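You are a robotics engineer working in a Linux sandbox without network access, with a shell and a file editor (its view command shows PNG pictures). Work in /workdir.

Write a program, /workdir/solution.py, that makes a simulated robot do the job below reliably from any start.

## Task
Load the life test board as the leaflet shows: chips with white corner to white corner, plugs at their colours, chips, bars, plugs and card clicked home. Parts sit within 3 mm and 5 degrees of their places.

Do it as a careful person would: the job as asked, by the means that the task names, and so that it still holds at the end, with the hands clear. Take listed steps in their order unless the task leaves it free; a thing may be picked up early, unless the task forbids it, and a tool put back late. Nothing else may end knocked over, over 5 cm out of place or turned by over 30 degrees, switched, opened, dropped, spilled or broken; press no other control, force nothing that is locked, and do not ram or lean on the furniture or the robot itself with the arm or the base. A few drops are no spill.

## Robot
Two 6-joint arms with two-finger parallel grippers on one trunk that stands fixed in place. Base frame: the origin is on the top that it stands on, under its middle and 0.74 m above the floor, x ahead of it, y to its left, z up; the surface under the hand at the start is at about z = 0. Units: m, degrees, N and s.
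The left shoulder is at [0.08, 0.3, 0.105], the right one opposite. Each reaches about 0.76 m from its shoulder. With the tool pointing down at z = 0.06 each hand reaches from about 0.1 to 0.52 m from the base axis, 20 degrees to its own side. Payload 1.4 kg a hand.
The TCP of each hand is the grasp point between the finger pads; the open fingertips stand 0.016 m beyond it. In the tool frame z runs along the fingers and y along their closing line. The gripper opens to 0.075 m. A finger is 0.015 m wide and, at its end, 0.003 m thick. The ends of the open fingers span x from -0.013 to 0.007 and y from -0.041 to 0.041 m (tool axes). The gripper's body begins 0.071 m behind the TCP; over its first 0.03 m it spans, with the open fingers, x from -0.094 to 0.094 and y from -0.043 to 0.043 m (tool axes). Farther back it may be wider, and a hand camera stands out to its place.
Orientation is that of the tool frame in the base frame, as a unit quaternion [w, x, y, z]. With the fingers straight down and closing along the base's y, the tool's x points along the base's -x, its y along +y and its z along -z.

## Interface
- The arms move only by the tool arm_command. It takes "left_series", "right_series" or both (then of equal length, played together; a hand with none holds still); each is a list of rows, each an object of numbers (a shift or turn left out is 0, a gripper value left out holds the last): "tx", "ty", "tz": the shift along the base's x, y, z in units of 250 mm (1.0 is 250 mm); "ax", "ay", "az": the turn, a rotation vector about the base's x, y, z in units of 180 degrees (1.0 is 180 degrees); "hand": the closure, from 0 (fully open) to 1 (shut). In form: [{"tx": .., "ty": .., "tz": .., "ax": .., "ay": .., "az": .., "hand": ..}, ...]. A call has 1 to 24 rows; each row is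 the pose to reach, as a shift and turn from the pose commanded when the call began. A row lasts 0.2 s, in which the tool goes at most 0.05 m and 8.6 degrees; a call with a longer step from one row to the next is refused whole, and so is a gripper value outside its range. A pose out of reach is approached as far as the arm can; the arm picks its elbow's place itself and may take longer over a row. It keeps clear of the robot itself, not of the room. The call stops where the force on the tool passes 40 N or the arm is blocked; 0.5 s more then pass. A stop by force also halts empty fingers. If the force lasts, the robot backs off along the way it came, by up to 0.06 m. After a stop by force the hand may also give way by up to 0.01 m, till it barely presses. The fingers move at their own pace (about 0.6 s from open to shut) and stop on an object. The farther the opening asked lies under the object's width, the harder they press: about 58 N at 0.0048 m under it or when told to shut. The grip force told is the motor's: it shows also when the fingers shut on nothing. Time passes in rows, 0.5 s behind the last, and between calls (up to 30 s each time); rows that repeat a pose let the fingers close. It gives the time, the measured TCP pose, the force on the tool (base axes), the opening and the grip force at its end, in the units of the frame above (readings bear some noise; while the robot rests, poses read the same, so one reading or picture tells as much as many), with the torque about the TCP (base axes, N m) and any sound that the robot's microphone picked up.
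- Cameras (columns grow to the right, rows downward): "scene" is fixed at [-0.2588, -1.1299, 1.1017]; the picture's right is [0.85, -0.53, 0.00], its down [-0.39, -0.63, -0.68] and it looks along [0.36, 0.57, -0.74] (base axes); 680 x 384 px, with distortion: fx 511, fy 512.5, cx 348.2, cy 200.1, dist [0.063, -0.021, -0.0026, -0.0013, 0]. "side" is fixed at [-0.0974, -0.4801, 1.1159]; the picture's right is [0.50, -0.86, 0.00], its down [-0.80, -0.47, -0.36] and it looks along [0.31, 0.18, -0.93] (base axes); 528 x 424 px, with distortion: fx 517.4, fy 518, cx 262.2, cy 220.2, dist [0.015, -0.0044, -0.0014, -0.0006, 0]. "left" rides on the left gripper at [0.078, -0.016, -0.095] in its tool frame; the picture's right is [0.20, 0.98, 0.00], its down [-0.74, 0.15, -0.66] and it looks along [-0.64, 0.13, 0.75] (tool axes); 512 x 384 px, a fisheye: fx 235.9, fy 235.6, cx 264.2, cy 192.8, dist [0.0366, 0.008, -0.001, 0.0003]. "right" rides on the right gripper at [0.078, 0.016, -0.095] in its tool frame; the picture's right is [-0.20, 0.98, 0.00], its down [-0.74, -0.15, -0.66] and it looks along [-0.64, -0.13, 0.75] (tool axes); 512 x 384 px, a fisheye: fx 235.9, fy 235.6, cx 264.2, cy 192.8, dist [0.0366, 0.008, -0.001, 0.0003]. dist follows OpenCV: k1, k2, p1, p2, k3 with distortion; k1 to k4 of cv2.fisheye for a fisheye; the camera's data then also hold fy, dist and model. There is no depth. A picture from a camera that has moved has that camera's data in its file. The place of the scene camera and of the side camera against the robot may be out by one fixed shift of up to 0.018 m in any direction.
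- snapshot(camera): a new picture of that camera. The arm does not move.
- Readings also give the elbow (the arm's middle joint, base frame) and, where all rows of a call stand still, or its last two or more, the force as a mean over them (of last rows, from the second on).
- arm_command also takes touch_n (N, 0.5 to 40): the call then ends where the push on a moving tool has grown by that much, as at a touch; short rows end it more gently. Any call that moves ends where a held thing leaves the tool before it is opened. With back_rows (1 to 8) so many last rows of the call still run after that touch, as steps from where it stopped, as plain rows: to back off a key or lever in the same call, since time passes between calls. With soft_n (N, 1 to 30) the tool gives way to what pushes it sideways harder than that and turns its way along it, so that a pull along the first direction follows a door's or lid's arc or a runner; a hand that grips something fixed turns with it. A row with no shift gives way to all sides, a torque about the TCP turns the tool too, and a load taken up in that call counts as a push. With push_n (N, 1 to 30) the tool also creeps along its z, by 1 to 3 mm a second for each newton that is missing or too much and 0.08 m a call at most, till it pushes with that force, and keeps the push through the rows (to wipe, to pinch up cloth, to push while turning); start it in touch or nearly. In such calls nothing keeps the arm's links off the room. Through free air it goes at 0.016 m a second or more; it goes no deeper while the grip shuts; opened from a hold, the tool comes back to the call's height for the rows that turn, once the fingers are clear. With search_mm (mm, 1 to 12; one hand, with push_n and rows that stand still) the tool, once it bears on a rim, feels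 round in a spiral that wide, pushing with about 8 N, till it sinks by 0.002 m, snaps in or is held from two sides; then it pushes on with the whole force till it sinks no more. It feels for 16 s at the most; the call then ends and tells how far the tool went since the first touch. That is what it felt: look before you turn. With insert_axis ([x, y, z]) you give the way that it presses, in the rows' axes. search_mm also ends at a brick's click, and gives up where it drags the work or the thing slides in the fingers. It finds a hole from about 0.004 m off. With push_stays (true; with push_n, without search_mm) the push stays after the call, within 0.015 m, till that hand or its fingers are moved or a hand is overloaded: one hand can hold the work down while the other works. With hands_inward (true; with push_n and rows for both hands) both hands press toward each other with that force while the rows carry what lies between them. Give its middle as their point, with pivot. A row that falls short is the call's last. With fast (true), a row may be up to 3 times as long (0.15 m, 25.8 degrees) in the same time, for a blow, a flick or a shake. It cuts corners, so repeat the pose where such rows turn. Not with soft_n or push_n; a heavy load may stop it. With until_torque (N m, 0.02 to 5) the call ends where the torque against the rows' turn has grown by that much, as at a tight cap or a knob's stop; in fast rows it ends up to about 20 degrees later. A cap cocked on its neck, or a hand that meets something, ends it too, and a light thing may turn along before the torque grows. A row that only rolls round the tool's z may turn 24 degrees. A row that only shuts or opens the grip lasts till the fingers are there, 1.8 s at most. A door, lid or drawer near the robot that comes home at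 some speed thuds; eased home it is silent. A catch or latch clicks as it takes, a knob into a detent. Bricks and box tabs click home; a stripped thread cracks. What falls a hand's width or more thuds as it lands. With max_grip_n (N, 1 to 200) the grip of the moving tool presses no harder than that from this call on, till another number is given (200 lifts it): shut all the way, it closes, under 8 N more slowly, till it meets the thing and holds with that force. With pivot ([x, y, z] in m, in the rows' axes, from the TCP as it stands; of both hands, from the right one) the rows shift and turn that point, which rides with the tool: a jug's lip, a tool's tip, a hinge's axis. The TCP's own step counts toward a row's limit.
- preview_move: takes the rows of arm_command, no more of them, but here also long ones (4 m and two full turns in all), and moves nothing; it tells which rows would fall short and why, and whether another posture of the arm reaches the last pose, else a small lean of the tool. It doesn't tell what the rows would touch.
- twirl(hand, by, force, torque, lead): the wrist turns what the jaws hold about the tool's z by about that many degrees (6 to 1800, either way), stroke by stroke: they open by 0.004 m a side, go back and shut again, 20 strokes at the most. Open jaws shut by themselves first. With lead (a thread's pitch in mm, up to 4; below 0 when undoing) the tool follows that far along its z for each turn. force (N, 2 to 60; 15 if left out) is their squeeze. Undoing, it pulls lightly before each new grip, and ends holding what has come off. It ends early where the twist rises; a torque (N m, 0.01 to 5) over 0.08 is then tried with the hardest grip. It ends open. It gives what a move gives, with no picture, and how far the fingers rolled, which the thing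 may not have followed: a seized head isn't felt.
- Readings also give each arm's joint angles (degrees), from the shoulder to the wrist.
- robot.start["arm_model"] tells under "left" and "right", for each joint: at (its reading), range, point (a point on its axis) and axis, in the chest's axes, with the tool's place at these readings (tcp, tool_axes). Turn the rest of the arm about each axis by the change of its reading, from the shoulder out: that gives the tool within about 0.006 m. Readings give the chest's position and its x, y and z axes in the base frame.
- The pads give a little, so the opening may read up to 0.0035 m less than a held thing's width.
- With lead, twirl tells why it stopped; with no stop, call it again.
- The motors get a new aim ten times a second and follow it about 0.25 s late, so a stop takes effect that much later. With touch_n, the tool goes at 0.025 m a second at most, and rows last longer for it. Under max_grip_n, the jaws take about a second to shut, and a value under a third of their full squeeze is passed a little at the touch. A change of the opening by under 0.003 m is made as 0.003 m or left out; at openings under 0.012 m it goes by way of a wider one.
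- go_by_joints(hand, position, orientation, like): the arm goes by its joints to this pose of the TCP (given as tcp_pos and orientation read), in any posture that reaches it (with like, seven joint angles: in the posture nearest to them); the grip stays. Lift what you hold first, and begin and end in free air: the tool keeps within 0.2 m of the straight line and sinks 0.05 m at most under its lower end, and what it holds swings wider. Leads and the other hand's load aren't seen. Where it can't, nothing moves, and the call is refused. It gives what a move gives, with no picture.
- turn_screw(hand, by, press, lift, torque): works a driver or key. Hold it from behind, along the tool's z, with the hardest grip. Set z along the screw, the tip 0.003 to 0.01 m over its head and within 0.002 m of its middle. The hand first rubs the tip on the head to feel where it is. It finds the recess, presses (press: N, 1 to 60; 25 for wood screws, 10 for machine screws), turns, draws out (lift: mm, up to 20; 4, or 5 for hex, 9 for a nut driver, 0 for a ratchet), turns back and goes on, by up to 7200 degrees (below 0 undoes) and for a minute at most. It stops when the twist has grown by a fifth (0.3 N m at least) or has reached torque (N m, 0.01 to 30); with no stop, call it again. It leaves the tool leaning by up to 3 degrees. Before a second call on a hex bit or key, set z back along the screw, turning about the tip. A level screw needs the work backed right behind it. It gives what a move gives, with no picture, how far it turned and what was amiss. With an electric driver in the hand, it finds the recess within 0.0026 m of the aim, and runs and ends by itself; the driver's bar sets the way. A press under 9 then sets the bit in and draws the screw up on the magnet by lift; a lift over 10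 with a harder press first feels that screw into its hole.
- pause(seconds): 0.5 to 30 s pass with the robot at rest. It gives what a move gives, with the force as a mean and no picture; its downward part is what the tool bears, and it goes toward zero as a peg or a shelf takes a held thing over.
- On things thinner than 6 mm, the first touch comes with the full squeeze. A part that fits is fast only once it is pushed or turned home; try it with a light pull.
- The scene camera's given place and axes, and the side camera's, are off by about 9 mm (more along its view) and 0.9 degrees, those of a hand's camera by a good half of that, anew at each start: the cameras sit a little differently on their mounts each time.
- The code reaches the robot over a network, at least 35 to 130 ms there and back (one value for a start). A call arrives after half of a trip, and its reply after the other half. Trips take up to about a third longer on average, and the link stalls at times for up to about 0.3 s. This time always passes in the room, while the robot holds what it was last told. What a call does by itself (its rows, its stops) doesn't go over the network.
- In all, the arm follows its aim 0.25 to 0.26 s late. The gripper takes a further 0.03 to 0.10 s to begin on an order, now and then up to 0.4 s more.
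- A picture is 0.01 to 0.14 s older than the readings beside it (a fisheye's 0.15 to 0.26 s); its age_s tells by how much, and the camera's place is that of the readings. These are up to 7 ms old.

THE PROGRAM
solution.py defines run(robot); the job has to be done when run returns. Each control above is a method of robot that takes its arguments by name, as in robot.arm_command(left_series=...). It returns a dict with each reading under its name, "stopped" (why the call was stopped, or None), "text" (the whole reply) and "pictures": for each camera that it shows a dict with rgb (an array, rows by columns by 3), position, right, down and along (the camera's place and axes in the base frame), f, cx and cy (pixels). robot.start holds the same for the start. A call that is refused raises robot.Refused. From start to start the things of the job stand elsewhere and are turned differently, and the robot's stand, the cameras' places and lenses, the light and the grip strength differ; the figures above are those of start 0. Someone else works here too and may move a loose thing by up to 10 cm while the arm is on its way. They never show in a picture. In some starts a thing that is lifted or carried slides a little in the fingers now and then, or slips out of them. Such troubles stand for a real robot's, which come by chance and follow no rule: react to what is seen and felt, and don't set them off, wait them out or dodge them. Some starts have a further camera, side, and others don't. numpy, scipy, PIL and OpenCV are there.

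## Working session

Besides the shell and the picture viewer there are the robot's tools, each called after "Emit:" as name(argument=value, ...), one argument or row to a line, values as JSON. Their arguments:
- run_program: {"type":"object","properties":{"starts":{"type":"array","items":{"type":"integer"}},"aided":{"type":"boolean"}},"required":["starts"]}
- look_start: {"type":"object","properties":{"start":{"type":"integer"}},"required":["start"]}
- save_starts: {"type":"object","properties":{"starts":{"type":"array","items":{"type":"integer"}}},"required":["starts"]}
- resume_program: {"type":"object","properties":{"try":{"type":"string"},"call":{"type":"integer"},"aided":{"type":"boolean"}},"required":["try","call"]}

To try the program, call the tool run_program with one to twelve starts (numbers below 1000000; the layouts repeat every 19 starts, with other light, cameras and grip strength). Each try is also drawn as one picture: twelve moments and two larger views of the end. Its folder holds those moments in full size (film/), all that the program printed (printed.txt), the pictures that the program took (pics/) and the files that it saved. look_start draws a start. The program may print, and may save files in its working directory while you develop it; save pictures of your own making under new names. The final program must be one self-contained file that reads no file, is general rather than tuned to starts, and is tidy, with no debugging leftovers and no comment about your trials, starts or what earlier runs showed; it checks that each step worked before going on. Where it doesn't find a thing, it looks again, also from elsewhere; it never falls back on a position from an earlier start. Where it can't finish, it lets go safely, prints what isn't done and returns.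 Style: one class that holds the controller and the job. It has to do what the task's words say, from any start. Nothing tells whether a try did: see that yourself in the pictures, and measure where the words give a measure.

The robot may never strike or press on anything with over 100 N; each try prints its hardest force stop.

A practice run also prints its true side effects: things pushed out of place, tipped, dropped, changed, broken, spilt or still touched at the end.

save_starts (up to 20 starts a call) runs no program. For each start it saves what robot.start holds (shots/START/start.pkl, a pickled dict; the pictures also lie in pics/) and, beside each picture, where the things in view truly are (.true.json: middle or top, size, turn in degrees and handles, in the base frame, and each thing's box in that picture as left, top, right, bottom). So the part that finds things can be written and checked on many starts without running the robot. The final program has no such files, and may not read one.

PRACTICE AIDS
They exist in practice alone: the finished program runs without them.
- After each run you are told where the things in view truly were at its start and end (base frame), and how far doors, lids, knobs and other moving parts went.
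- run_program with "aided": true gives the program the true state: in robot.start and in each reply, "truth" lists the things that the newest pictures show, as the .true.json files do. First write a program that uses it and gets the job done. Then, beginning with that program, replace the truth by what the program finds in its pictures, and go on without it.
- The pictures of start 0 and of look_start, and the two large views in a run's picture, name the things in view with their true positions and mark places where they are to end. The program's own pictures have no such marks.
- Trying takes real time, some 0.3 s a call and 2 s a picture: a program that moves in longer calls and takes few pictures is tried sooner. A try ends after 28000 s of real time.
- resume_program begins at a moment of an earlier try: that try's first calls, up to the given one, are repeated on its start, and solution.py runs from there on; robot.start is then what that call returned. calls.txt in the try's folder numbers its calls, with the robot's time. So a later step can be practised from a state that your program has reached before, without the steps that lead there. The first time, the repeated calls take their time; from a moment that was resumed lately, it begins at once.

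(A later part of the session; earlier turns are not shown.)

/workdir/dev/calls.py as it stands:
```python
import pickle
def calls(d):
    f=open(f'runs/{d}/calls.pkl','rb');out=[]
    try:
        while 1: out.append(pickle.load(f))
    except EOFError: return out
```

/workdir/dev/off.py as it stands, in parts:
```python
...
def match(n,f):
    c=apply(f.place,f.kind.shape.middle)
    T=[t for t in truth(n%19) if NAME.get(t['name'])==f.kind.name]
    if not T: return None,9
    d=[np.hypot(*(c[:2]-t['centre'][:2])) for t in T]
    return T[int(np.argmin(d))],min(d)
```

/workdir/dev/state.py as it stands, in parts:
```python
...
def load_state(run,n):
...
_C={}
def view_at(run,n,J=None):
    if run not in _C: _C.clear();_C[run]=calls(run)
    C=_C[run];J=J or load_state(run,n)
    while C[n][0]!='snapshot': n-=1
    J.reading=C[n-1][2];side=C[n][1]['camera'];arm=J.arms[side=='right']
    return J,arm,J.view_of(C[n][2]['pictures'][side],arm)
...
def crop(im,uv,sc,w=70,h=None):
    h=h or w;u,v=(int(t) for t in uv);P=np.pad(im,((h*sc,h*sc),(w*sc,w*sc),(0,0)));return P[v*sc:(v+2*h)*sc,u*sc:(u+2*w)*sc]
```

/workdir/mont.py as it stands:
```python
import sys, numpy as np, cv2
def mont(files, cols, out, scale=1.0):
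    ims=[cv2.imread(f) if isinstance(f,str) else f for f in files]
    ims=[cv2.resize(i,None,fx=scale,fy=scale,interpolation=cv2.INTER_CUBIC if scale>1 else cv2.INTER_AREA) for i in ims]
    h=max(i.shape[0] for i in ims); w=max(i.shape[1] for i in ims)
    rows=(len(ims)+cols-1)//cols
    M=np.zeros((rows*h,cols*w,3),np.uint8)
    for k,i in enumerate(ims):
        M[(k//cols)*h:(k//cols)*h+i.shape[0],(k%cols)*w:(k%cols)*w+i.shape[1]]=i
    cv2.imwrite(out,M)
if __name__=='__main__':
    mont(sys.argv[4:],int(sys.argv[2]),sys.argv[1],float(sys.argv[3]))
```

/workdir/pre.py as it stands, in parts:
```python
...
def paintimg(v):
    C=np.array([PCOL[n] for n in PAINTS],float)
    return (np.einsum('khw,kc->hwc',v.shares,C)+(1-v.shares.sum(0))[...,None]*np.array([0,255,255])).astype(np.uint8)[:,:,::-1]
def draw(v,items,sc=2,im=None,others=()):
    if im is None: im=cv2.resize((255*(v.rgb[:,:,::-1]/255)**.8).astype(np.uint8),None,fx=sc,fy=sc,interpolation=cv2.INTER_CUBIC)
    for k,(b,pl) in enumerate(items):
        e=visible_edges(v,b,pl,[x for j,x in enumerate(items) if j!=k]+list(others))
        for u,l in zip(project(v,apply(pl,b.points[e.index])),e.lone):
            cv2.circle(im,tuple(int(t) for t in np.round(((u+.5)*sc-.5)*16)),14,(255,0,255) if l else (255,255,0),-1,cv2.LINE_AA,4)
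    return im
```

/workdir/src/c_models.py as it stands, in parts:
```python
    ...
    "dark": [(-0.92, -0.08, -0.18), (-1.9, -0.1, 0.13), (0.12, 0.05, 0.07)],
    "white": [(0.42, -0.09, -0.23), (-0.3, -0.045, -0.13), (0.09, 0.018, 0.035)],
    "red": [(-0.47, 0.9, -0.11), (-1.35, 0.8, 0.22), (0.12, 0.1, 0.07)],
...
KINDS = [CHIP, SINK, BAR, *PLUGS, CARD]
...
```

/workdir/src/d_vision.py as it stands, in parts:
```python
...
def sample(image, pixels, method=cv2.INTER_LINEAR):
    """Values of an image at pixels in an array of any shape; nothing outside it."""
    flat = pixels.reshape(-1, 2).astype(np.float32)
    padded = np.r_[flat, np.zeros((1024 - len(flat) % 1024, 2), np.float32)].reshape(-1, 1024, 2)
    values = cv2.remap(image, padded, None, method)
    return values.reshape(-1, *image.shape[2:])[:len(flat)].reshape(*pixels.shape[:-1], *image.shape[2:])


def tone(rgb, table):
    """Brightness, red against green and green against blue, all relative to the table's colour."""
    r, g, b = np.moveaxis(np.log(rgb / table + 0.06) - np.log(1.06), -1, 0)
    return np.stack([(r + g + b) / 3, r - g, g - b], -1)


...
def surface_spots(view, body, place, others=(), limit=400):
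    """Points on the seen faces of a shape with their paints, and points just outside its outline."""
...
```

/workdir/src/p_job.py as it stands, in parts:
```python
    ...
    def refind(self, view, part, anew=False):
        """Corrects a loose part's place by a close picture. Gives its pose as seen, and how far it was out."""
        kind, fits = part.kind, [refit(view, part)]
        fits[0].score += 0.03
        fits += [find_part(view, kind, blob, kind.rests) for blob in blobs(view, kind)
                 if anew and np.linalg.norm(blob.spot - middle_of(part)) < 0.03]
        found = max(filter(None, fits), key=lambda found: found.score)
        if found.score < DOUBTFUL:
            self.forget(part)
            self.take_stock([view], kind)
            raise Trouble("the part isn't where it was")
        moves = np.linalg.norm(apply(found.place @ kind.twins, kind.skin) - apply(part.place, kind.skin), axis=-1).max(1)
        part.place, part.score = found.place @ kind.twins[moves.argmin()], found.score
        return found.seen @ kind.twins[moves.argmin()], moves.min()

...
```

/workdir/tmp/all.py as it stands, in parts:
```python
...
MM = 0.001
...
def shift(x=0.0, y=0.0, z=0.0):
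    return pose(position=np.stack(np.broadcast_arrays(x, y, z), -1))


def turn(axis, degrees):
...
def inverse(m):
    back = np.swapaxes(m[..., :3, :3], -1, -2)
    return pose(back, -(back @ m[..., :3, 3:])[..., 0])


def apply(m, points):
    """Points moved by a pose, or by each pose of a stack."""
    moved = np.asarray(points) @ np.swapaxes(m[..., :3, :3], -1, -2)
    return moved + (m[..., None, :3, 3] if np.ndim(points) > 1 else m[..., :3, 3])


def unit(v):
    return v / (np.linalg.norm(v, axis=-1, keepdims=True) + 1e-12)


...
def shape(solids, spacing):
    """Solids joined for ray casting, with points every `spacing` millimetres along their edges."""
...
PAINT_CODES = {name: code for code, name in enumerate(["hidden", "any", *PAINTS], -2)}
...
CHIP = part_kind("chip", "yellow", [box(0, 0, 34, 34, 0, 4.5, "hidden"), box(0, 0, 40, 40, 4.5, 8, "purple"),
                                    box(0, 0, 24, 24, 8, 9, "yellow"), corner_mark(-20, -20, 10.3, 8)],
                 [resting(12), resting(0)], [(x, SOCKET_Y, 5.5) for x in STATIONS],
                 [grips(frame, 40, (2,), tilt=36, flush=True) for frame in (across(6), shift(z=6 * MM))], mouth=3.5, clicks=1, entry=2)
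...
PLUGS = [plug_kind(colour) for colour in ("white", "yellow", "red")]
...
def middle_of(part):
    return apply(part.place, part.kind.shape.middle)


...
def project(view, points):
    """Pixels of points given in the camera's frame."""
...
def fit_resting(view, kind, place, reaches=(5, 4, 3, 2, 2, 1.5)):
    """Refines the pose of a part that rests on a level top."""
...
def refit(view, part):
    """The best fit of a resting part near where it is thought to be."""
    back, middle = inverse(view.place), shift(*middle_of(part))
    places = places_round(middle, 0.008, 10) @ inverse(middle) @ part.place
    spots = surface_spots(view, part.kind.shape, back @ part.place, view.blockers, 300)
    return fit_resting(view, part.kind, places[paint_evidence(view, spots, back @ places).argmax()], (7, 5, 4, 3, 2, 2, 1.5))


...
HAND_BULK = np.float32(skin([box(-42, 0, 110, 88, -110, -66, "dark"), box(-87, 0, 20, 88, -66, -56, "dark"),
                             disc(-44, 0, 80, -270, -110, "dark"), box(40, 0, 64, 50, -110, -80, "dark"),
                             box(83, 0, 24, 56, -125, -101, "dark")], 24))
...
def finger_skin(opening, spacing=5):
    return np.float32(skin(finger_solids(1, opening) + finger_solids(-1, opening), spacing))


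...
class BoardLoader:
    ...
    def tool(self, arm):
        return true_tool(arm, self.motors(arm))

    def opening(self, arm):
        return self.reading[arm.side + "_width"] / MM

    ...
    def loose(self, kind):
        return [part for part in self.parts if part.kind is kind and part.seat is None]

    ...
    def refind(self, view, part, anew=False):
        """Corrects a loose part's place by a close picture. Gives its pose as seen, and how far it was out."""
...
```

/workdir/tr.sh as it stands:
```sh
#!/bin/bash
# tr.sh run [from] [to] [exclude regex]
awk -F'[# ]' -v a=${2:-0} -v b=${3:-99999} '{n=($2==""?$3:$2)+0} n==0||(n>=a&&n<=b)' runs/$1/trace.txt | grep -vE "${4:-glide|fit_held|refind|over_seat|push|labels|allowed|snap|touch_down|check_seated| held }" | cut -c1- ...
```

View /workdir/tmp/o.png

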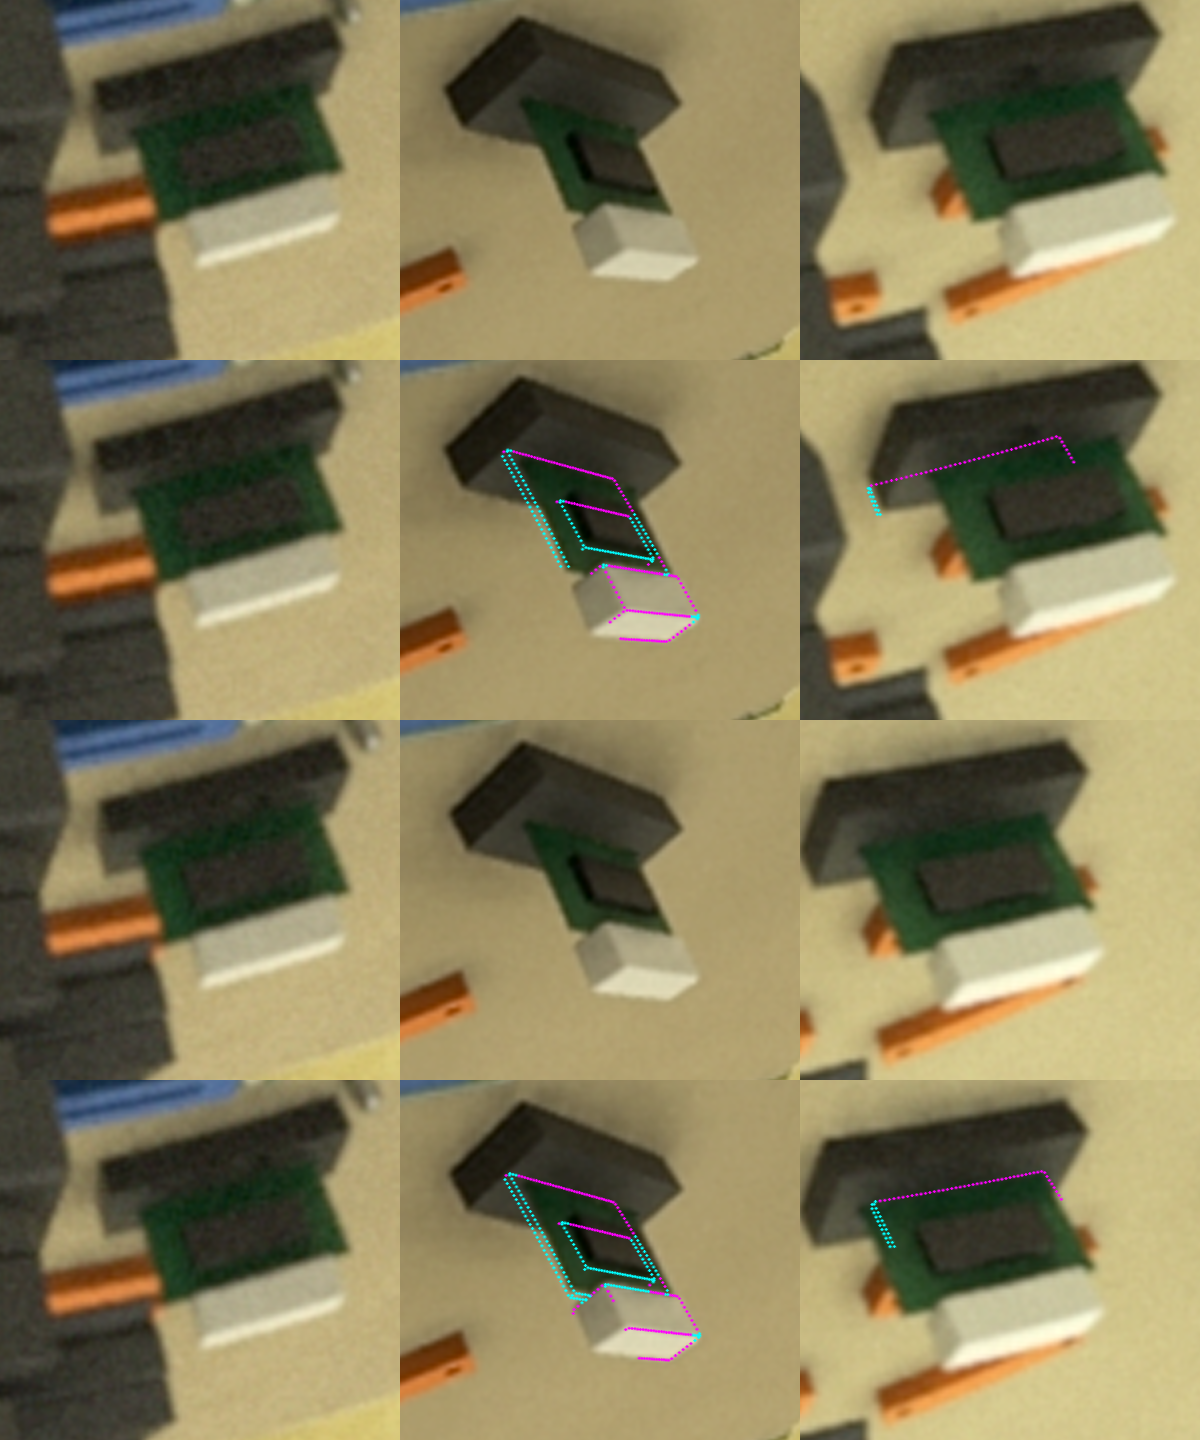

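```bash
cd /workdir && cat src/e_search.py | sed -n 38,133p; cat > tmp/u3.py <<'E'
exec(open('pre.py').read());exec(open('dev/state.py').read())
ims=[]
for run,n in (('017_start21',49),('017_start21',53),('017_start21',57),('017_start19',78),('017_start19',111)):
    J,arm,v=view_at(run,n);p=J.loose(PLUGS[0])[0]
    seen,m=J.refind(v,p,anew=True);pl=inverse(v.place)@seen;uv=project(v,apply(pl,p.kind.shape.middle));print(run,n,m,p.score,middle_of(p))
    pi=cv2.resize(paintimg(v),None,fx=3,fy=3,interpolation=cv2.INTER_NEAREST)
    ims.append(np.vstack([crop(draw(v,[],3),uv,3,42),crop(draw(v,[(p.kind.shape,pl)],3),uv,3,42),crop(pi,uv,3,42)]))
cv2.imwrite('tmp/o.png',np.hstack(ims))
E
python tmp/u3.py
```

```text
        score = score + evidence.mean(-1) * np.sqrt(counts[paint]) / np.sqrt(counts).sum()
    pixels = project(view, apply(places, spots.outside))
    score = score - mean_share(counts.argmax(), pixels).mean(-1)
    if alone:
        plain = np.maximum(*(sample(view.shares[PAINT_CODES[name]], pixels) for name in ("table", "dark")))
        score = score - alone * (1 - plain).mean(-1)
    return score


def table_places():
    x, y, yaw = combinations(np.arange(-0.15, 0.8, 0.04), np.arange(-0.8, 0.8, 0.04), np.arange(0, 360, 15))
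    return shift(x, y) @ turn("z", yaw)


def places_round(places, distance, degrees):
    x, y, yaw = combinations(*[np.linspace(-1, 1, 5)] * 3)
    return (places[..., None, :, :] @ shift(distance * x, distance * y) @ turn("z", degrees * yaw)).reshape(-1, 4, 4)


@lru_cache(maxsize=None)
def face_spots(name, count):
    """Spots on the face of the board or the leaflet."""
    body, slope = {"board": (BOARD, 0), "leaflet": (LEAFLET, 54.5)}[name]
    lens = Record(focal=np.ones(2) * 500, centre=np.zeros(2), dist=np.zeros(5), fisheye=False)
    return surface_spots(lens, body, inverse(shift(*body.middle) @ turn("x", slope + 180) @ shift(z=-2)), limit=count)


def find_large(views, name, places):
    """The place near one of those given where pictures show the board or the leaflet, and how clearly."""
    for count, keep, step in ((40, 20, 1), (150, 6, 0.3), (400, 1, 0)):
        scores = sum(paint_evidence(view, face_spots(name, count), np.float32(inverse(view.place) @ places))
                     for view in views)
        places = places_round(places[np.argsort(-scores)[:keep]], 0.025 * step, 8 * step)
    return places[0], scores.max()


def blobs(view, kind):
    """Where patches of a kind's paint lie that have about its size."""
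    mask = (view.shares[PAINT_CODES[kind.paint]] > 0.5) & (view.open > 0) & (view.bright | (kind.paint != "white"))
    count, _, stats, middles = cv2.connectedComponentsWithStats(cv2.morphologyEx(np.uint8(mask), cv2.MORPH_CLOSE, None))
    painted = np.vstack([solid.corners for solid in kind.shape.solids if solid.paint == kind.paint])
    sizes, middle = np.sort(np.ptp(painted, axis=0)), painted.mean(0)
    for index in range(1, count):
        spot = ground_points(view, middles[index], apply(kind.rests[0], middle)[2])
        distance = np.linalg.norm(spot - view.place[:3, 3])
        area = stats[index, cv2.CC_STAT_AREA] * (distance / view.focal[0]) ** 2
        if stats[index, cv2.CC_STAT_AREA] > 12 and 0.2 < area / sizes[1:].prod() < 2.5:
            yield Record(pixel=middles[index], middle=middle, spot=spot, distance=distance)


def find_part(view, kind, blob, rests):
    """The best pose of a resting part on a patch of its paint, in the base frame, and how well it fits."""
    x, y = (0.004 + blob.distance * 0.005) * np.array(combinations(*[np.linspace(-1, 1, 5)] * 2))
    back, fits = inverse(view.place), []
    for rest in rests:
        guesses = []
        for yaw in range(0, 180 if abs(rest[2, 2]) > 0.9 and len(kind.twins) > 1 else 360, 18):
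            middle = apply(turn("z", yaw) @ rest, blob.middle)
            places = shift(x, y) @ shift(*ground_points(view, blob.pixel, middle[2]) - middle) @ turn("z", yaw) @ rest
            spots = surface_spots(view, kind.shape, back @ places[len(x) // 2], view.blockers, 150)
            scores = paint_evidence(view, spots, back @ places, 0.5)
            guesses.append((scores.max(), places[scores.argmax()]))
        guesses.sort(key=lambda guess: -guess[0])
        for score, place in guesses[:4]:
            if score > max(0.2, guesses[0][0] - 0.12):
                fits.append(fit_resting(view, kind, place))
                fits[-1].score -= 0.06 * (rest is not rests[0])
    return max(fits, key=lambda found: found.score, default=None)


def fit_resting(view, kind, place, reaches=(5, 4, 3, 2, 2, 1.5)):
    """Refines the pose of a part that rests on a level top."""
    upright = np.abs(place[2, :3]) > 0.7
    back = inverse(view.place)
    found = fit(view, kind.shape, back @ place, spread(np.where(upright, 1.5, 8), np.where(upright, 12, 1)), (), reaches)
    spots = surface_spots(view, kind.shape, found.place, view.blockers, 600)
    found.score = float(paint_evidence(view, spots, found.place, 0.5) + found.matched) / 2
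    found.seen = view.place @ found.place
    found.place = levelled(kind, place, found.seen)
    return found


def refit(view, part):
    """The best fit of a resting part near where it is thought to be."""
    back, middle = inverse(view.place), shift(*middle_of(part))
    places = places_round(middle, 0.008, 10) @ inverse(middle) @ part.place
    spots = surface_spots(view, part.kind.shape, back @ part.place, view.blockers, 300)
    return fit_resting(view, part.kind, places[paint_evidence(view, spots, back @ places).argmax()], (7, 5, 4, 3, 2, 2, 1.5))


def in_plain_sight(view, part):
    """Whether a picture from near by has a clear view of where a part is thought to be."""
    points = apply(inverse(view.place) @ part.place, part.kind.skin)
    return np.linalg.norm(points[0]) < 0.3 and sample(view.open, project(view, points)).mean() > 0.6


017_start21 49 0.001193145885453782 0.695135508044981 [ 0.104 -0.68   0.007]
017_start21 53 0.002395237169452518 0.6602067427230733 [ 0.104 -0.681  0.007]
017_start21 57 0.006830745214766866 0.519386506457354 [ 0.094 -0.684  0.007]
017_start19 78 0.01543997725822128 0.6896464637134756 [ 0.372 -0.228  0.007]
017_start19 111 0.0401689996219648 0.6699710484865256 [ 0.288 -0.055  0.007]
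```

View /workdir/tmp/o.png

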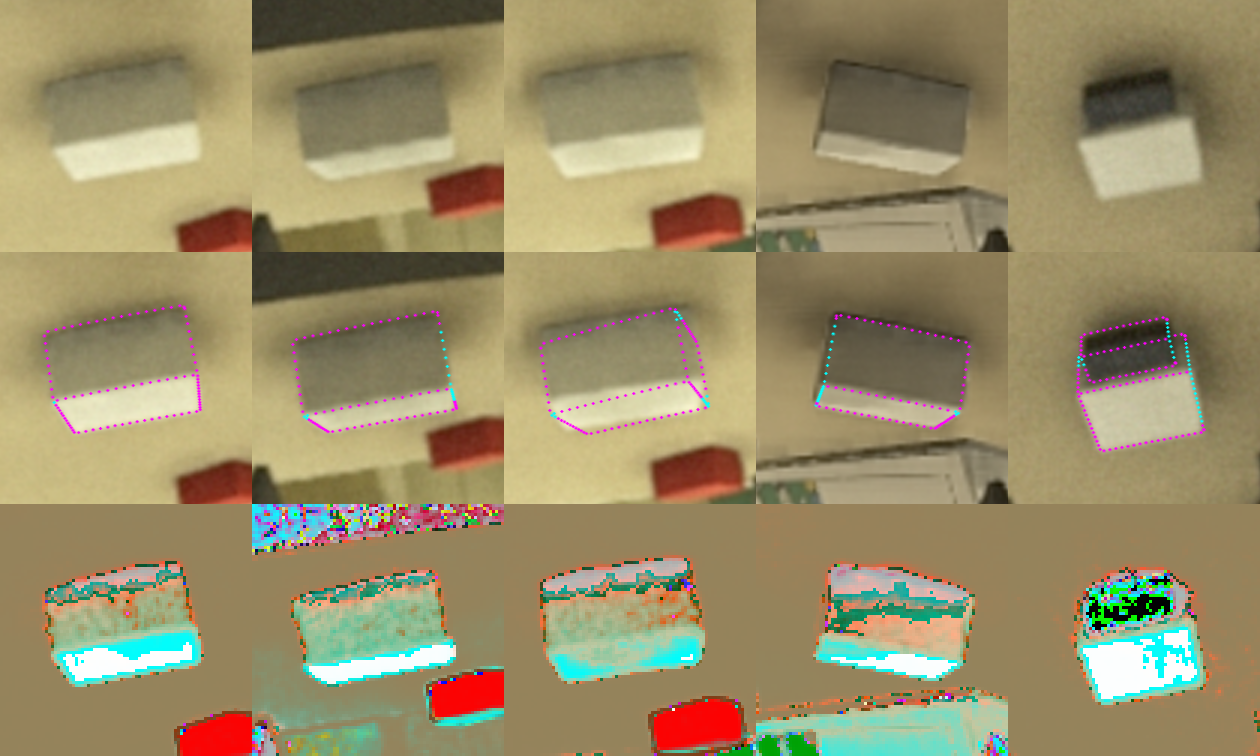

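```bash
cd /workdir && sed -n 1,60p src/d_vision.py | grep -A12 "def tone\|def make_view"; sed -n 20,38p src/e_search.py; cat > tmp/u3.py <<'E'
exec(open('pre.py').read());exec(open('dev/state.py').read())
for run,n in (('017_start21',49),('017_start21',53),('017_start19',78),('017_start19',111),('017_start19',87),('017_start19',140),('017_start20',49),('017_start20',53),('017_start20',74)):
    J,arm,v=view_at(run,n);p=J.loose(PLUGS[0])[0]
    try: seen,m=J.refind(v,p,anew=True)
    except Trouble: continue
    pl=inverse(v.place)@seen
    sp=surface_spots(v,p.kind.shape,pl,v.blockers,900);px=project(v,apply(pl,sp.points));T=tone(cv2.GaussianBlur(np.float32(v.rgb),(0,0),1),v.table).astype(np.float32)
    w=sp.paints==PAINT_CODES['white'];t=sample(T,px[w]);o=np.argsort(t[:,0]);o=np.array_split(o,5)
    print(run,n,*[np.median(t[k],0).round(2) for k in o])
E
python tmp/u3.py
```

```text
def tone(rgb, table):
    """Brightness, red against green and green against blue, all relative to the table's colour."""
    r, g, b = np.moveaxis(np.log(rgb / table + 0.06) - np.log(1.06), -1, 0)
    return np.stack([(r + g + b) / 3, r - g, g - b], -1)


def make_view(picture, place):
    """A picture ready for use, taken by a camera at `place`: each pixel has a share of each paint."""
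    rgb = picture["rgb"].astype(np.float32)
    view = Record(rgb=rgb, place=place, focal=np.array([picture["f"], picture.get("fy", picture["f"])]),
                  centre=np.array([picture["cx"], picture["cy"]]), fisheye=picture.get("model") == "fisheye",
                  dist=np.array(picture.get("dist", np.zeros(5))), blockers=[])
    grid = np.stack(np.meshgrid(np.arange(rgb.shape[1]), np.arange(rgb.shape[0])), -1)
    view.usable = np.ones(rgb.shape[:2], np.float32)
    if view.fisheye:
        view.usable[np.linalg.norm(grid - view.centre, axis=-1) > 250] = 0
    view.usable[:2] = view.usable[-2:] = view.usable[:, :2] = view.usable[:, -2:] = 0
    smooth = cv2.GaussianBlur(rgb, (0, 0), 0.6)
    return view.place[:3, 3] + rays * (height - view.place[2, 3]) / np.minimum(rays[..., 2:], -1e-3)


def paint_evidence(view, spots, places, alone=0.0):
    """For poses in the camera's frame: up to 1 if the picture shows the paints there, below 0 if it doesn't.

    `alone` is the weight of having only the table or a dark holder round it.
    """
    if len(spots.paints) < 5 or len(spots.outside) < 5:
        return np.zeros(places.shape[:-2])

    def mean_share(paint, pixels):
        return sample(view.shares[paint], pixels) * sample(view.open, pixels)

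    counts, score = np.bincount(spots.paints), 0
    for paint in np.flatnonzero(counts):
        pixels = project(view, apply(places, spots.points[spots.paints == paint]))
        evidence = mean_share(paint, pixels) - 0.5 * mean_share(PAINT_CODES["table"], pixels)
        score = score + evidence.mean(-1) * np.sqrt(counts[paint]) / np.sqrt(counts).sum()
017_start21 49 [-0.55 -0.02 -0.08] [-0.37 -0.03 -0.08] [-0.31 -0.03 -0.08] [ 0.16 -0.05 -0.17] [ 0.28 -0.07 -0.22]
017_start21 53 [-0.47 -0.04 -0.09] [-0.29 -0.04 -0.09] [-0.23 -0.03 -0.08] [-0.15 -0.04 -0.08] [ 0.37 -0.07 -0.17]
017_start19 78 [-0.59 -0.04 -0.13] [-0.45 -0.03 -0.1 ] [-0.39 -0.04 -0.11] [-0.27 -0.04 -0.12] [ 0.3  -0.07 -0.18]
017_start19 111 [-0.35 -0.05 -0.12] [ 0.21 -0.07 -0.17] [ 0.3  -0.08 -0.18] [ 0.32 -0.08 -0.19] [ 0.35 -0.08 -0.2 ]
017_start19 87 [-0.43 -0.04 -0.13] [-0.31 -0.04 -0.11] [-0.26 -0.04 -0.12] [ 0.3  -0.07 -0.18] [ 0.38 -0.07 -0.18]
017_start19 140 [-0.37 -0.05 -0.15] [-0.26 -0.05 -0.14] [-0.21 -0.05 -0.14] [ 0.15 -0.06 -0.16] [ 0.37 -0.08 -0.18]
017_start20 49 [ 0.19 -0.07 -0.18] [ 0.32 -0.07 -0.18] [ 0.37 -0.08 -0.19] [ 0.4  -0.08 -0.2 ] [ 0.43 -0.09 -0.21]
017_start20 53 [ 0.12 -0.07 -0.2 ] [ 0.25 -0.08 -0.2 ] [ 0.3  -0.08 -0.2 ] [ 0.35 -0.08 -0.21] [ 0.37 -0.08 -0.21]
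017_start20 74 [-0.11 -0.04 -0.13] [ 0.04 -0.05 -0.13] [ 0.14 -0.06 -0.15] [ 0.21 -0.07 -0.17] [ 0.29 -0.07 -0.18]
```

```bash
cd /workdir && W=150 ./tr.sh 017_start19 83 107 "labels|allowed" | grep '^ *#' | cut -c1-120; echo; for r in 017_start19 017_start20 017_start21; do grep -A9 "held.*spot" runs/$r/trace.txt | grep -m40 "glide touch" | awk 'NR%2==1' | cut -c1-100; done
```

```text
#83 t120 glide touch off [-0.7 -0.7 -9.9] rot [-0. 0.6 0.] F [-1.1, 0.7, -0.7]
#83 t120 plan white plug (378,-235,7,y-151) price 17.7 right skew0 open44 w26 tilt 49>41 to (295,0,0,y-150) spot
#88 t139 refind moved 1.6 (378,-234,5,y-148) dz-2.5 0.76
#89 t140 glide free off [-0. 0.1 -1.9] rot [0.3 0.2 -0.2] F [1.1, 0.8, 0.5]
#90 t141 glide free off [0.8 0.4 0.8] rot [-0.3 0. 0.4] F [1.4, 1.6, 0.3]
#92 t142 refind moved 3.9 (381,-234,5,y-143) dz-1.6 0.63
#93 t143 glide free off [-0.3 0.3 -1.7] rot [0.1 0.1 -0.5] F [1.5, 2.5, 0.1]
#94 t144 glide free off [0.2 0.3 1.3] rot [-0.1 -0.1 0.1] F [-0.2, 0.4, 0.5]
#95 t145 glide touch off [-1. 0.1 0.9] rot [0.2 -0. -0.3] F [-2.6, 1.3, 4.6]
#97 t148 glide touch off [-1.6 -1.1 -3.9] rot [0.3 0. -0.4] F [0.5, 0.0, -0.5]
#99 t149 fit_held [0. 0. 0. 0. 0. 0.] w25.4 m0.50
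#99 t149 plan white plug (381,-234,7,y-143) price 9.0 right held w26 tilt 62>28 to (295,-70,0,y-150) spot
#102 t156 fit_held [-0.1 -0.7 0.6 0.3 -0.1 0.4] w25.4 m0.80
#103 t157 glide free off [-0.1 -0.5 -1.2] rot [0.1 -0.3 0.] F [-1.0, 0.3, 1.4]
#104 t158 glide free off [-0.5 0.4 -0.9] rot [0.5 0. -0.1] F [1.4, 0.1, -0.4]
#105 t159 glide touch off [0.2 -0.2 0.7] rot [-0.2 -0.1 -0.] F [1.1, 0.4, 0.7]
#107 t162 glide touch off [-2.2 -0.8 -2.8] rot [0.2 0. 0.1] F [-0.3, 0.2, -1.3]
#107 t162 plan white plug (295,-70,0,y-150) price 3.1 right skew0 open44 w26 tilt 14>14 to (189,-431,18,y90) seat

#66 t85 glide touch off [1.2 0. 1.8] rot [0. -0. 0.1] F [0.3, -0.6, 3.7]
#105 t159 glide touch off [0.2 -0.2 0.7] rot [-0.2 -0.1 -0.] F [1.1, 0.4, 0.7]
#112 t171 glide touch off [-0.7 -1.2 -1.9] rot [-0.3 0. 0.2] F [0.8, 0.0, -1.5]
#135 t202 glide touch off [-0.7 -0.6 -0.7] rot [0.2 0.2 0.1] F [-2.0, 0.0, -0.4]
#170 t284 glide touch off [-0.1 -0.8 5.4] rot [0.1 -0.7 0.1] F [-0.2, 1.4, 0.9]
#194 t321 glide touch off [0.2 -0.5 0.2] rot [-0. 0. 0.1] F [0.9, 1.3, 4.5]
#303 t439 glide touch off [1.9 0.1 2.6] rot [0.1 -0.3 0.2] F [1.0, 0.0, 0.5]
#327 t483 glide touch off [1. -0.8 3.2] rot [0.1 0.1 0.1] F [1.3, -0.4, 1.0]
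#455 t631 glide touch off [0. -0.4 2.4] rot [0.1 0.1 0.1] F [0.7, -0.5, 1.2]
#67 t86 glide touch off [0.5 -1.3 4.5] rot [0. -0.3 0.1] F [-3.5, 2.1, 6.9]
#219 t254 glide touch off [0.6 -2.7 4.4] rot [-0.1 -0.7 -0.5] F [0.2, 1.9, 4.2]
#430 t464 glide touch off [-0.9 0.6 1.9] rot [0. -0.2 -0.1] F [0.8, 0.0, 3.0]
#452 t499 glide touch off [-0.1 0.1 3.7] rot [-0.2 0.1 -0.] F [-1.6, -0.6, 2.8]
#127 t176 glide touch off [0.1 0.1 1.3] rot [0. 0.1 -0.2] F [-0.3, 0.5, 1.0]
#210 t290 glide touch off [-0.9 1.6 2.5] rot [-0.2 0. 0.4] F [0.2, 0.7, 2.3]
#233 t328 glide touch off [0.5 0. 4.5] rot [-0.2 0.7 0.2] F [-0.3, 1.3, 3.1]
#303 t427 glide touch off [-1. -0.4 1.9] rot [0.1 0.1 0.2] F [0.0, -0.3, 3.0]
```

```bash
cd /workdir && python - <<'E'
p='src/c_models.py';s=open(p).read()
s=s.replace('"white": [(0.42, -0.09, -0.23), (-0.3, -0.045, -0.13), (0.09, 0.018, 0.035)]','"white": [(0.42, -0.085, -0.21), (-0.5, -0.033, -0.1), (0.09, 0.018, 0.035)]')
open(p,'w').write(s)
p='src/p_job.py';s=open(p).read()
s=s.replace('''        kind, fits = part.kind, [refit(view, part)]
        fits[0].score += 0.03
        fits += [''','''        kind, fits = part.kind, [refit(view, part), fit_resting(view, part.kind, part.place)]
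        for found in fits:
            found.score += 0.03
        fits += [''')
open(p,'w').write(s)
E
cat > tmp/u4.py <<'E'
exec(open('pre.py').read());exec(open('dev/state.py').read())
for run in sys.argv[1:]:
    L=open(f'runs/{run}/trace.txt').read().split('\n');C=calls(run);_C.clear();_C[run]=C
    plans=[(int(l.split()[0][1:]),l) for l in L if re.match(r'#\d+ t\d+ plan',l) and ' held ' not in l and 'inf' not in l]
    for n0,l in plans:
        J=load_state(run,n0);name=' '.join(l.split()[3:5]);kind=[k for k in KINDS if name.startswith(k.name)][0]
        xy=np.array(re.search(r'\((-?\d+),(-?\d+)',l).groups(),float)*MM
        p=min(J.loose(kind),key=lambda p:np.linalg.norm(p.place[:2,3]-xy));out=[]
        snaps=[n for n in range(n0,min(n0+16,len(C))) if C[n][0]=='snapshot'][:2]
        nxt=min([m for m,_ in plans if m>n0]+[9999])
        for k,n in enumerate(snaps):
            if n>nxt: break
            _,arm,v=view_at(run,n,J)
            try: seen,m=J.refind(v,p,anew=k==0)
            except Trouble: out.append('LOST');break
            el=np.degrees(np.arcsin(unit(v.place[:3,3]-middle_of(p))[2]))
            out.append(f"el{el:.0f} m{m/MM:.1f} dz{(seen-p.place)[2,3]/MM:.1f} s{p.score:.2f}")
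        print(run[-2:],n0,name[:8],*out,sep=' | ')
E
python tmp/u4.py 017_start19 017_start20 017_start21
```

```text
Traceback (most recent call last):
  File "/workdir/tmp/u4.py", line 13, in <module>
    _,arm,v=view_at(run,n,J)
            ~~~~~~~^^^^^^^^^
  File "<string>", line 25, in view_at
  File "/workdir/tmp/all.py", line 1079, in view_of
    view = make_view(picture, self.tool(arm) @ arm.mount if arm else camera_place(picture))
                              ~~~~~~~~~^^^^^
  File "/workdir/tmp/all.py", line 956, in tool
    return true_tool(arm, self.motors(arm))
                          ~~~~~~~~~~~^^^^^
  File "/workdir/tmp/all.py", line 946, in motors
    tool = self.read_tool(arm)
  File "/workdir/tmp/all.py", line 941, in read_tool
    w, x, y, z = self.reading[arm.side + "_orientation"]
                 ~~~~~~~~~~~~^^^^^^^^^^^^^^^^^^^^^^^^^^^
KeyError: 'left_orientation'
```

```bash
cd /workdir && sed -i "s/if C\[n\]\[0\]=='snapshot'\]\[:2\]/if C[n][0]=='snapshot' and C[n-1][0]=='pause'][:2]/" tmp/u4.py && sed -i "s/for n in range(n0,min/for n in range(n0+1,min/" tmp/u4.py && python tmp/u4.py 017_start19 017_start20 017_start21
```

```text
19 | 44 | white pl | el62 m1.6 dz-1.5 s0.81 | el57 m1.5 dz-1.3 s0.76
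19 | 68 | white pl | el19 m12.0 dz3.5 s0.84 | el15 m3.2 dz3.1 s0.82
19 | 79 | white pl | el23 m16.1 dz2.2 s0.88
19 | 83 | white pl | el19 m7.7 dz-0.6 s0.83 | el12 m1.2 dz-0.5 s0.75
19 | 107 | white pl | el48 m40.2 dz-3.9 s0.69
19 | 112 | white pl | el56 m3.1 dz-2.3 s0.77 | el50 m1.2 dz-1.3 s0.72
19 | 135 | white pl | el18 m18.1 dz-0.8 s0.84
19 | 141 | white pl | el48 m20.2 dz-2.8 s0.72
19 | 147 | white pl | el84 m10.9 dz-0.7 s0.85 | el84 m2.7 dz-1.2 s0.85
19 | 172 | white pl | el53 m12.6 dz-3.8 s0.57 | el51 m1.6 dz-2.2 s0.54
19 | 196 | white pl | el61 m4.0 dz-2.3 s0.63 | el58 m1.6 dz-0.7 s0.56
19 | 282 | yellow p | el62 m2.8 dz-2.1 s0.80 | el57 m0.3 dz-0.8 s0.77
19 | 305 | yellow p | el20 m10.2 dz3.6 s0.94 | el14 m1.9 dz4.2 s0.92
19 | 329 | yellow p | el70 m8.1 dz-2.9 s0.85 | el64 m1.2 dz-1.5 s0.79
19 | 433 | red plug | el20 m1.2 dz1.1 s0.88 | el13 m2.4 dz0.7 s0.88
19 | 457 | red plug | el66 m2.0 dz-1.6 s0.88 | el63 m0.2 dz-1.9 s0.83
19 | 527 | pattern  | el58 m5.3 dz-2.9 s0.78 | el54 m0.9 dz-2.9 s0.73
20 | 44 | white pl | el85 m1.9 dz-2.2 s0.86 | el83 m0.3 dz-2.0 s0.81
20 | 69 | white pl | el60 m0.6 dz-3.0 s0.91 | el55 m1.3 dz-2.0 s0.76
20 | 139 | yellow p | el84 m0.7 dz-2.4 s0.79 | el83 m0.5 dz-2.8 s0.81
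20 | 196 | yellow p | el85 m3.1 dz-2.2 s0.82 | el83 m0.7 dz-2.0 s0.80
20 | 221 | yellow p | el66 m2.8 dz-2.2 s0.83 | el61 m1.6 dz-1.6 s0.86
20 | 409 | red plug | el61 m3.5 dz-1.2 s0.84 | el57 m1.1 dz-0.7 s0.86
20 | 432 | red plug | el20 m0.7 dz-0.9 s0.89 | el12 m1.1 dz-0.4 s0.85
20 | 454 | red plug | el71 m1.7 dz-1.1 s0.91 | el68 m0.5 dz-1.1 s0.91
20 | 509 | pattern  | el58 m3.8 dz-2.2 s0.78 | el53 m2.2 dz-2.9 s0.77
21 | 44 | white pl | el21 m1.1 dz-0.8 s0.81 | el14 m0.9 dz0.0 s0.81
21 | 54 | white pl | el18 m10.4 dz0.4 s0.83 | el12 m10.8 dz-1.0 s0.78
21 | 104 | white pl | el21 m2.5 dz-1.4 s0.83 | el13 m2.2 dz-0.6 s0.81
21 | 129 | white pl | el68 m0.9 dz-2.6 s0.92 | el64 m0.8 dz-1.3 s0.82
21 | 183 | yellow p | el50 m2.4 dz-1.2 s0.73
21 | 188 | yellow p | el72 m0.9 dz-2.2 s0.72 | el70 m0.5 dz-2.0 s0.72
21 | 212 | yellow p | el23 m0.4 dz0.3 s0.94 | el14 m0.9 dz1.0 s0.92
21 | 235 | yellow p | el68 m2.3 dz-2.3 s0.87 | el63 m0.4 dz-0.6 s0.84
21 | 281 | red plug | el21 m3.2 dz-0.5 s0.89 | el13 m4.1 dz1.1 s0.82
21 | 305 | red plug | el33 m10.9 dz-1.4 s0.88 | el28 m2.5 dz-1.7 s0.87
21 | 418 | pattern  | el64 m3.5 dz-2.5 s0.80 | el61 m0.5 dz-2.2 s0.83
```

```bash
cd /workdir && cat > tmp/u5.py <<'E'
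exec(open('pre.py').read());exec(open('dev/state.py').read())
run='017_start21';C=calls(run);J=load_state(run,300);res=[]
chip=apply(shift(.209,-.073,.012)@turn('z',-65),CHIP.skin)
for n in range(1,len(C)):
    if C[n][0]!='arm_command': continue
    J.reading=C[n][2]
    for arm in J.arms:
        P=apply(J.tool(arm),np.r_[HAND_BULK,finger_skin(round(J.opening(arm)))]);d=np.linalg.norm(P[:,None]-chip,axis=-1).min(1)
        res.append((round(d.min()/MM,1),n,arm.side,(np.r_[HAND_BULK,finger_skin(round(J.opening(arm)))][d.argmin()]/MM).round()))
for r in sorted(res,key=lambda r:r[0])[:5]: print(r)
E
python tmp/u5.py; grep -o "chi(2[^)]*)" runs/017_start21/trace.txt
```

```text
(1.6, 303, 'right', array([-34.,  17., -18.], dtype=float32))
(4.3, 304, 'right', array([-49.,  28., -34.], dtype=float32))
(8.7, 302, 'right', array([-33.,  17., -16.], dtype=float32))
(16.5, 319, 'left', array([ 5., 23., -6.], dtype=float32))
(16.7, 301, 'right', array([-34.,  17., -18.], dtype=float32))
chi(209,-70,12,y-65)
chi(209,-69,12,y-65)
```

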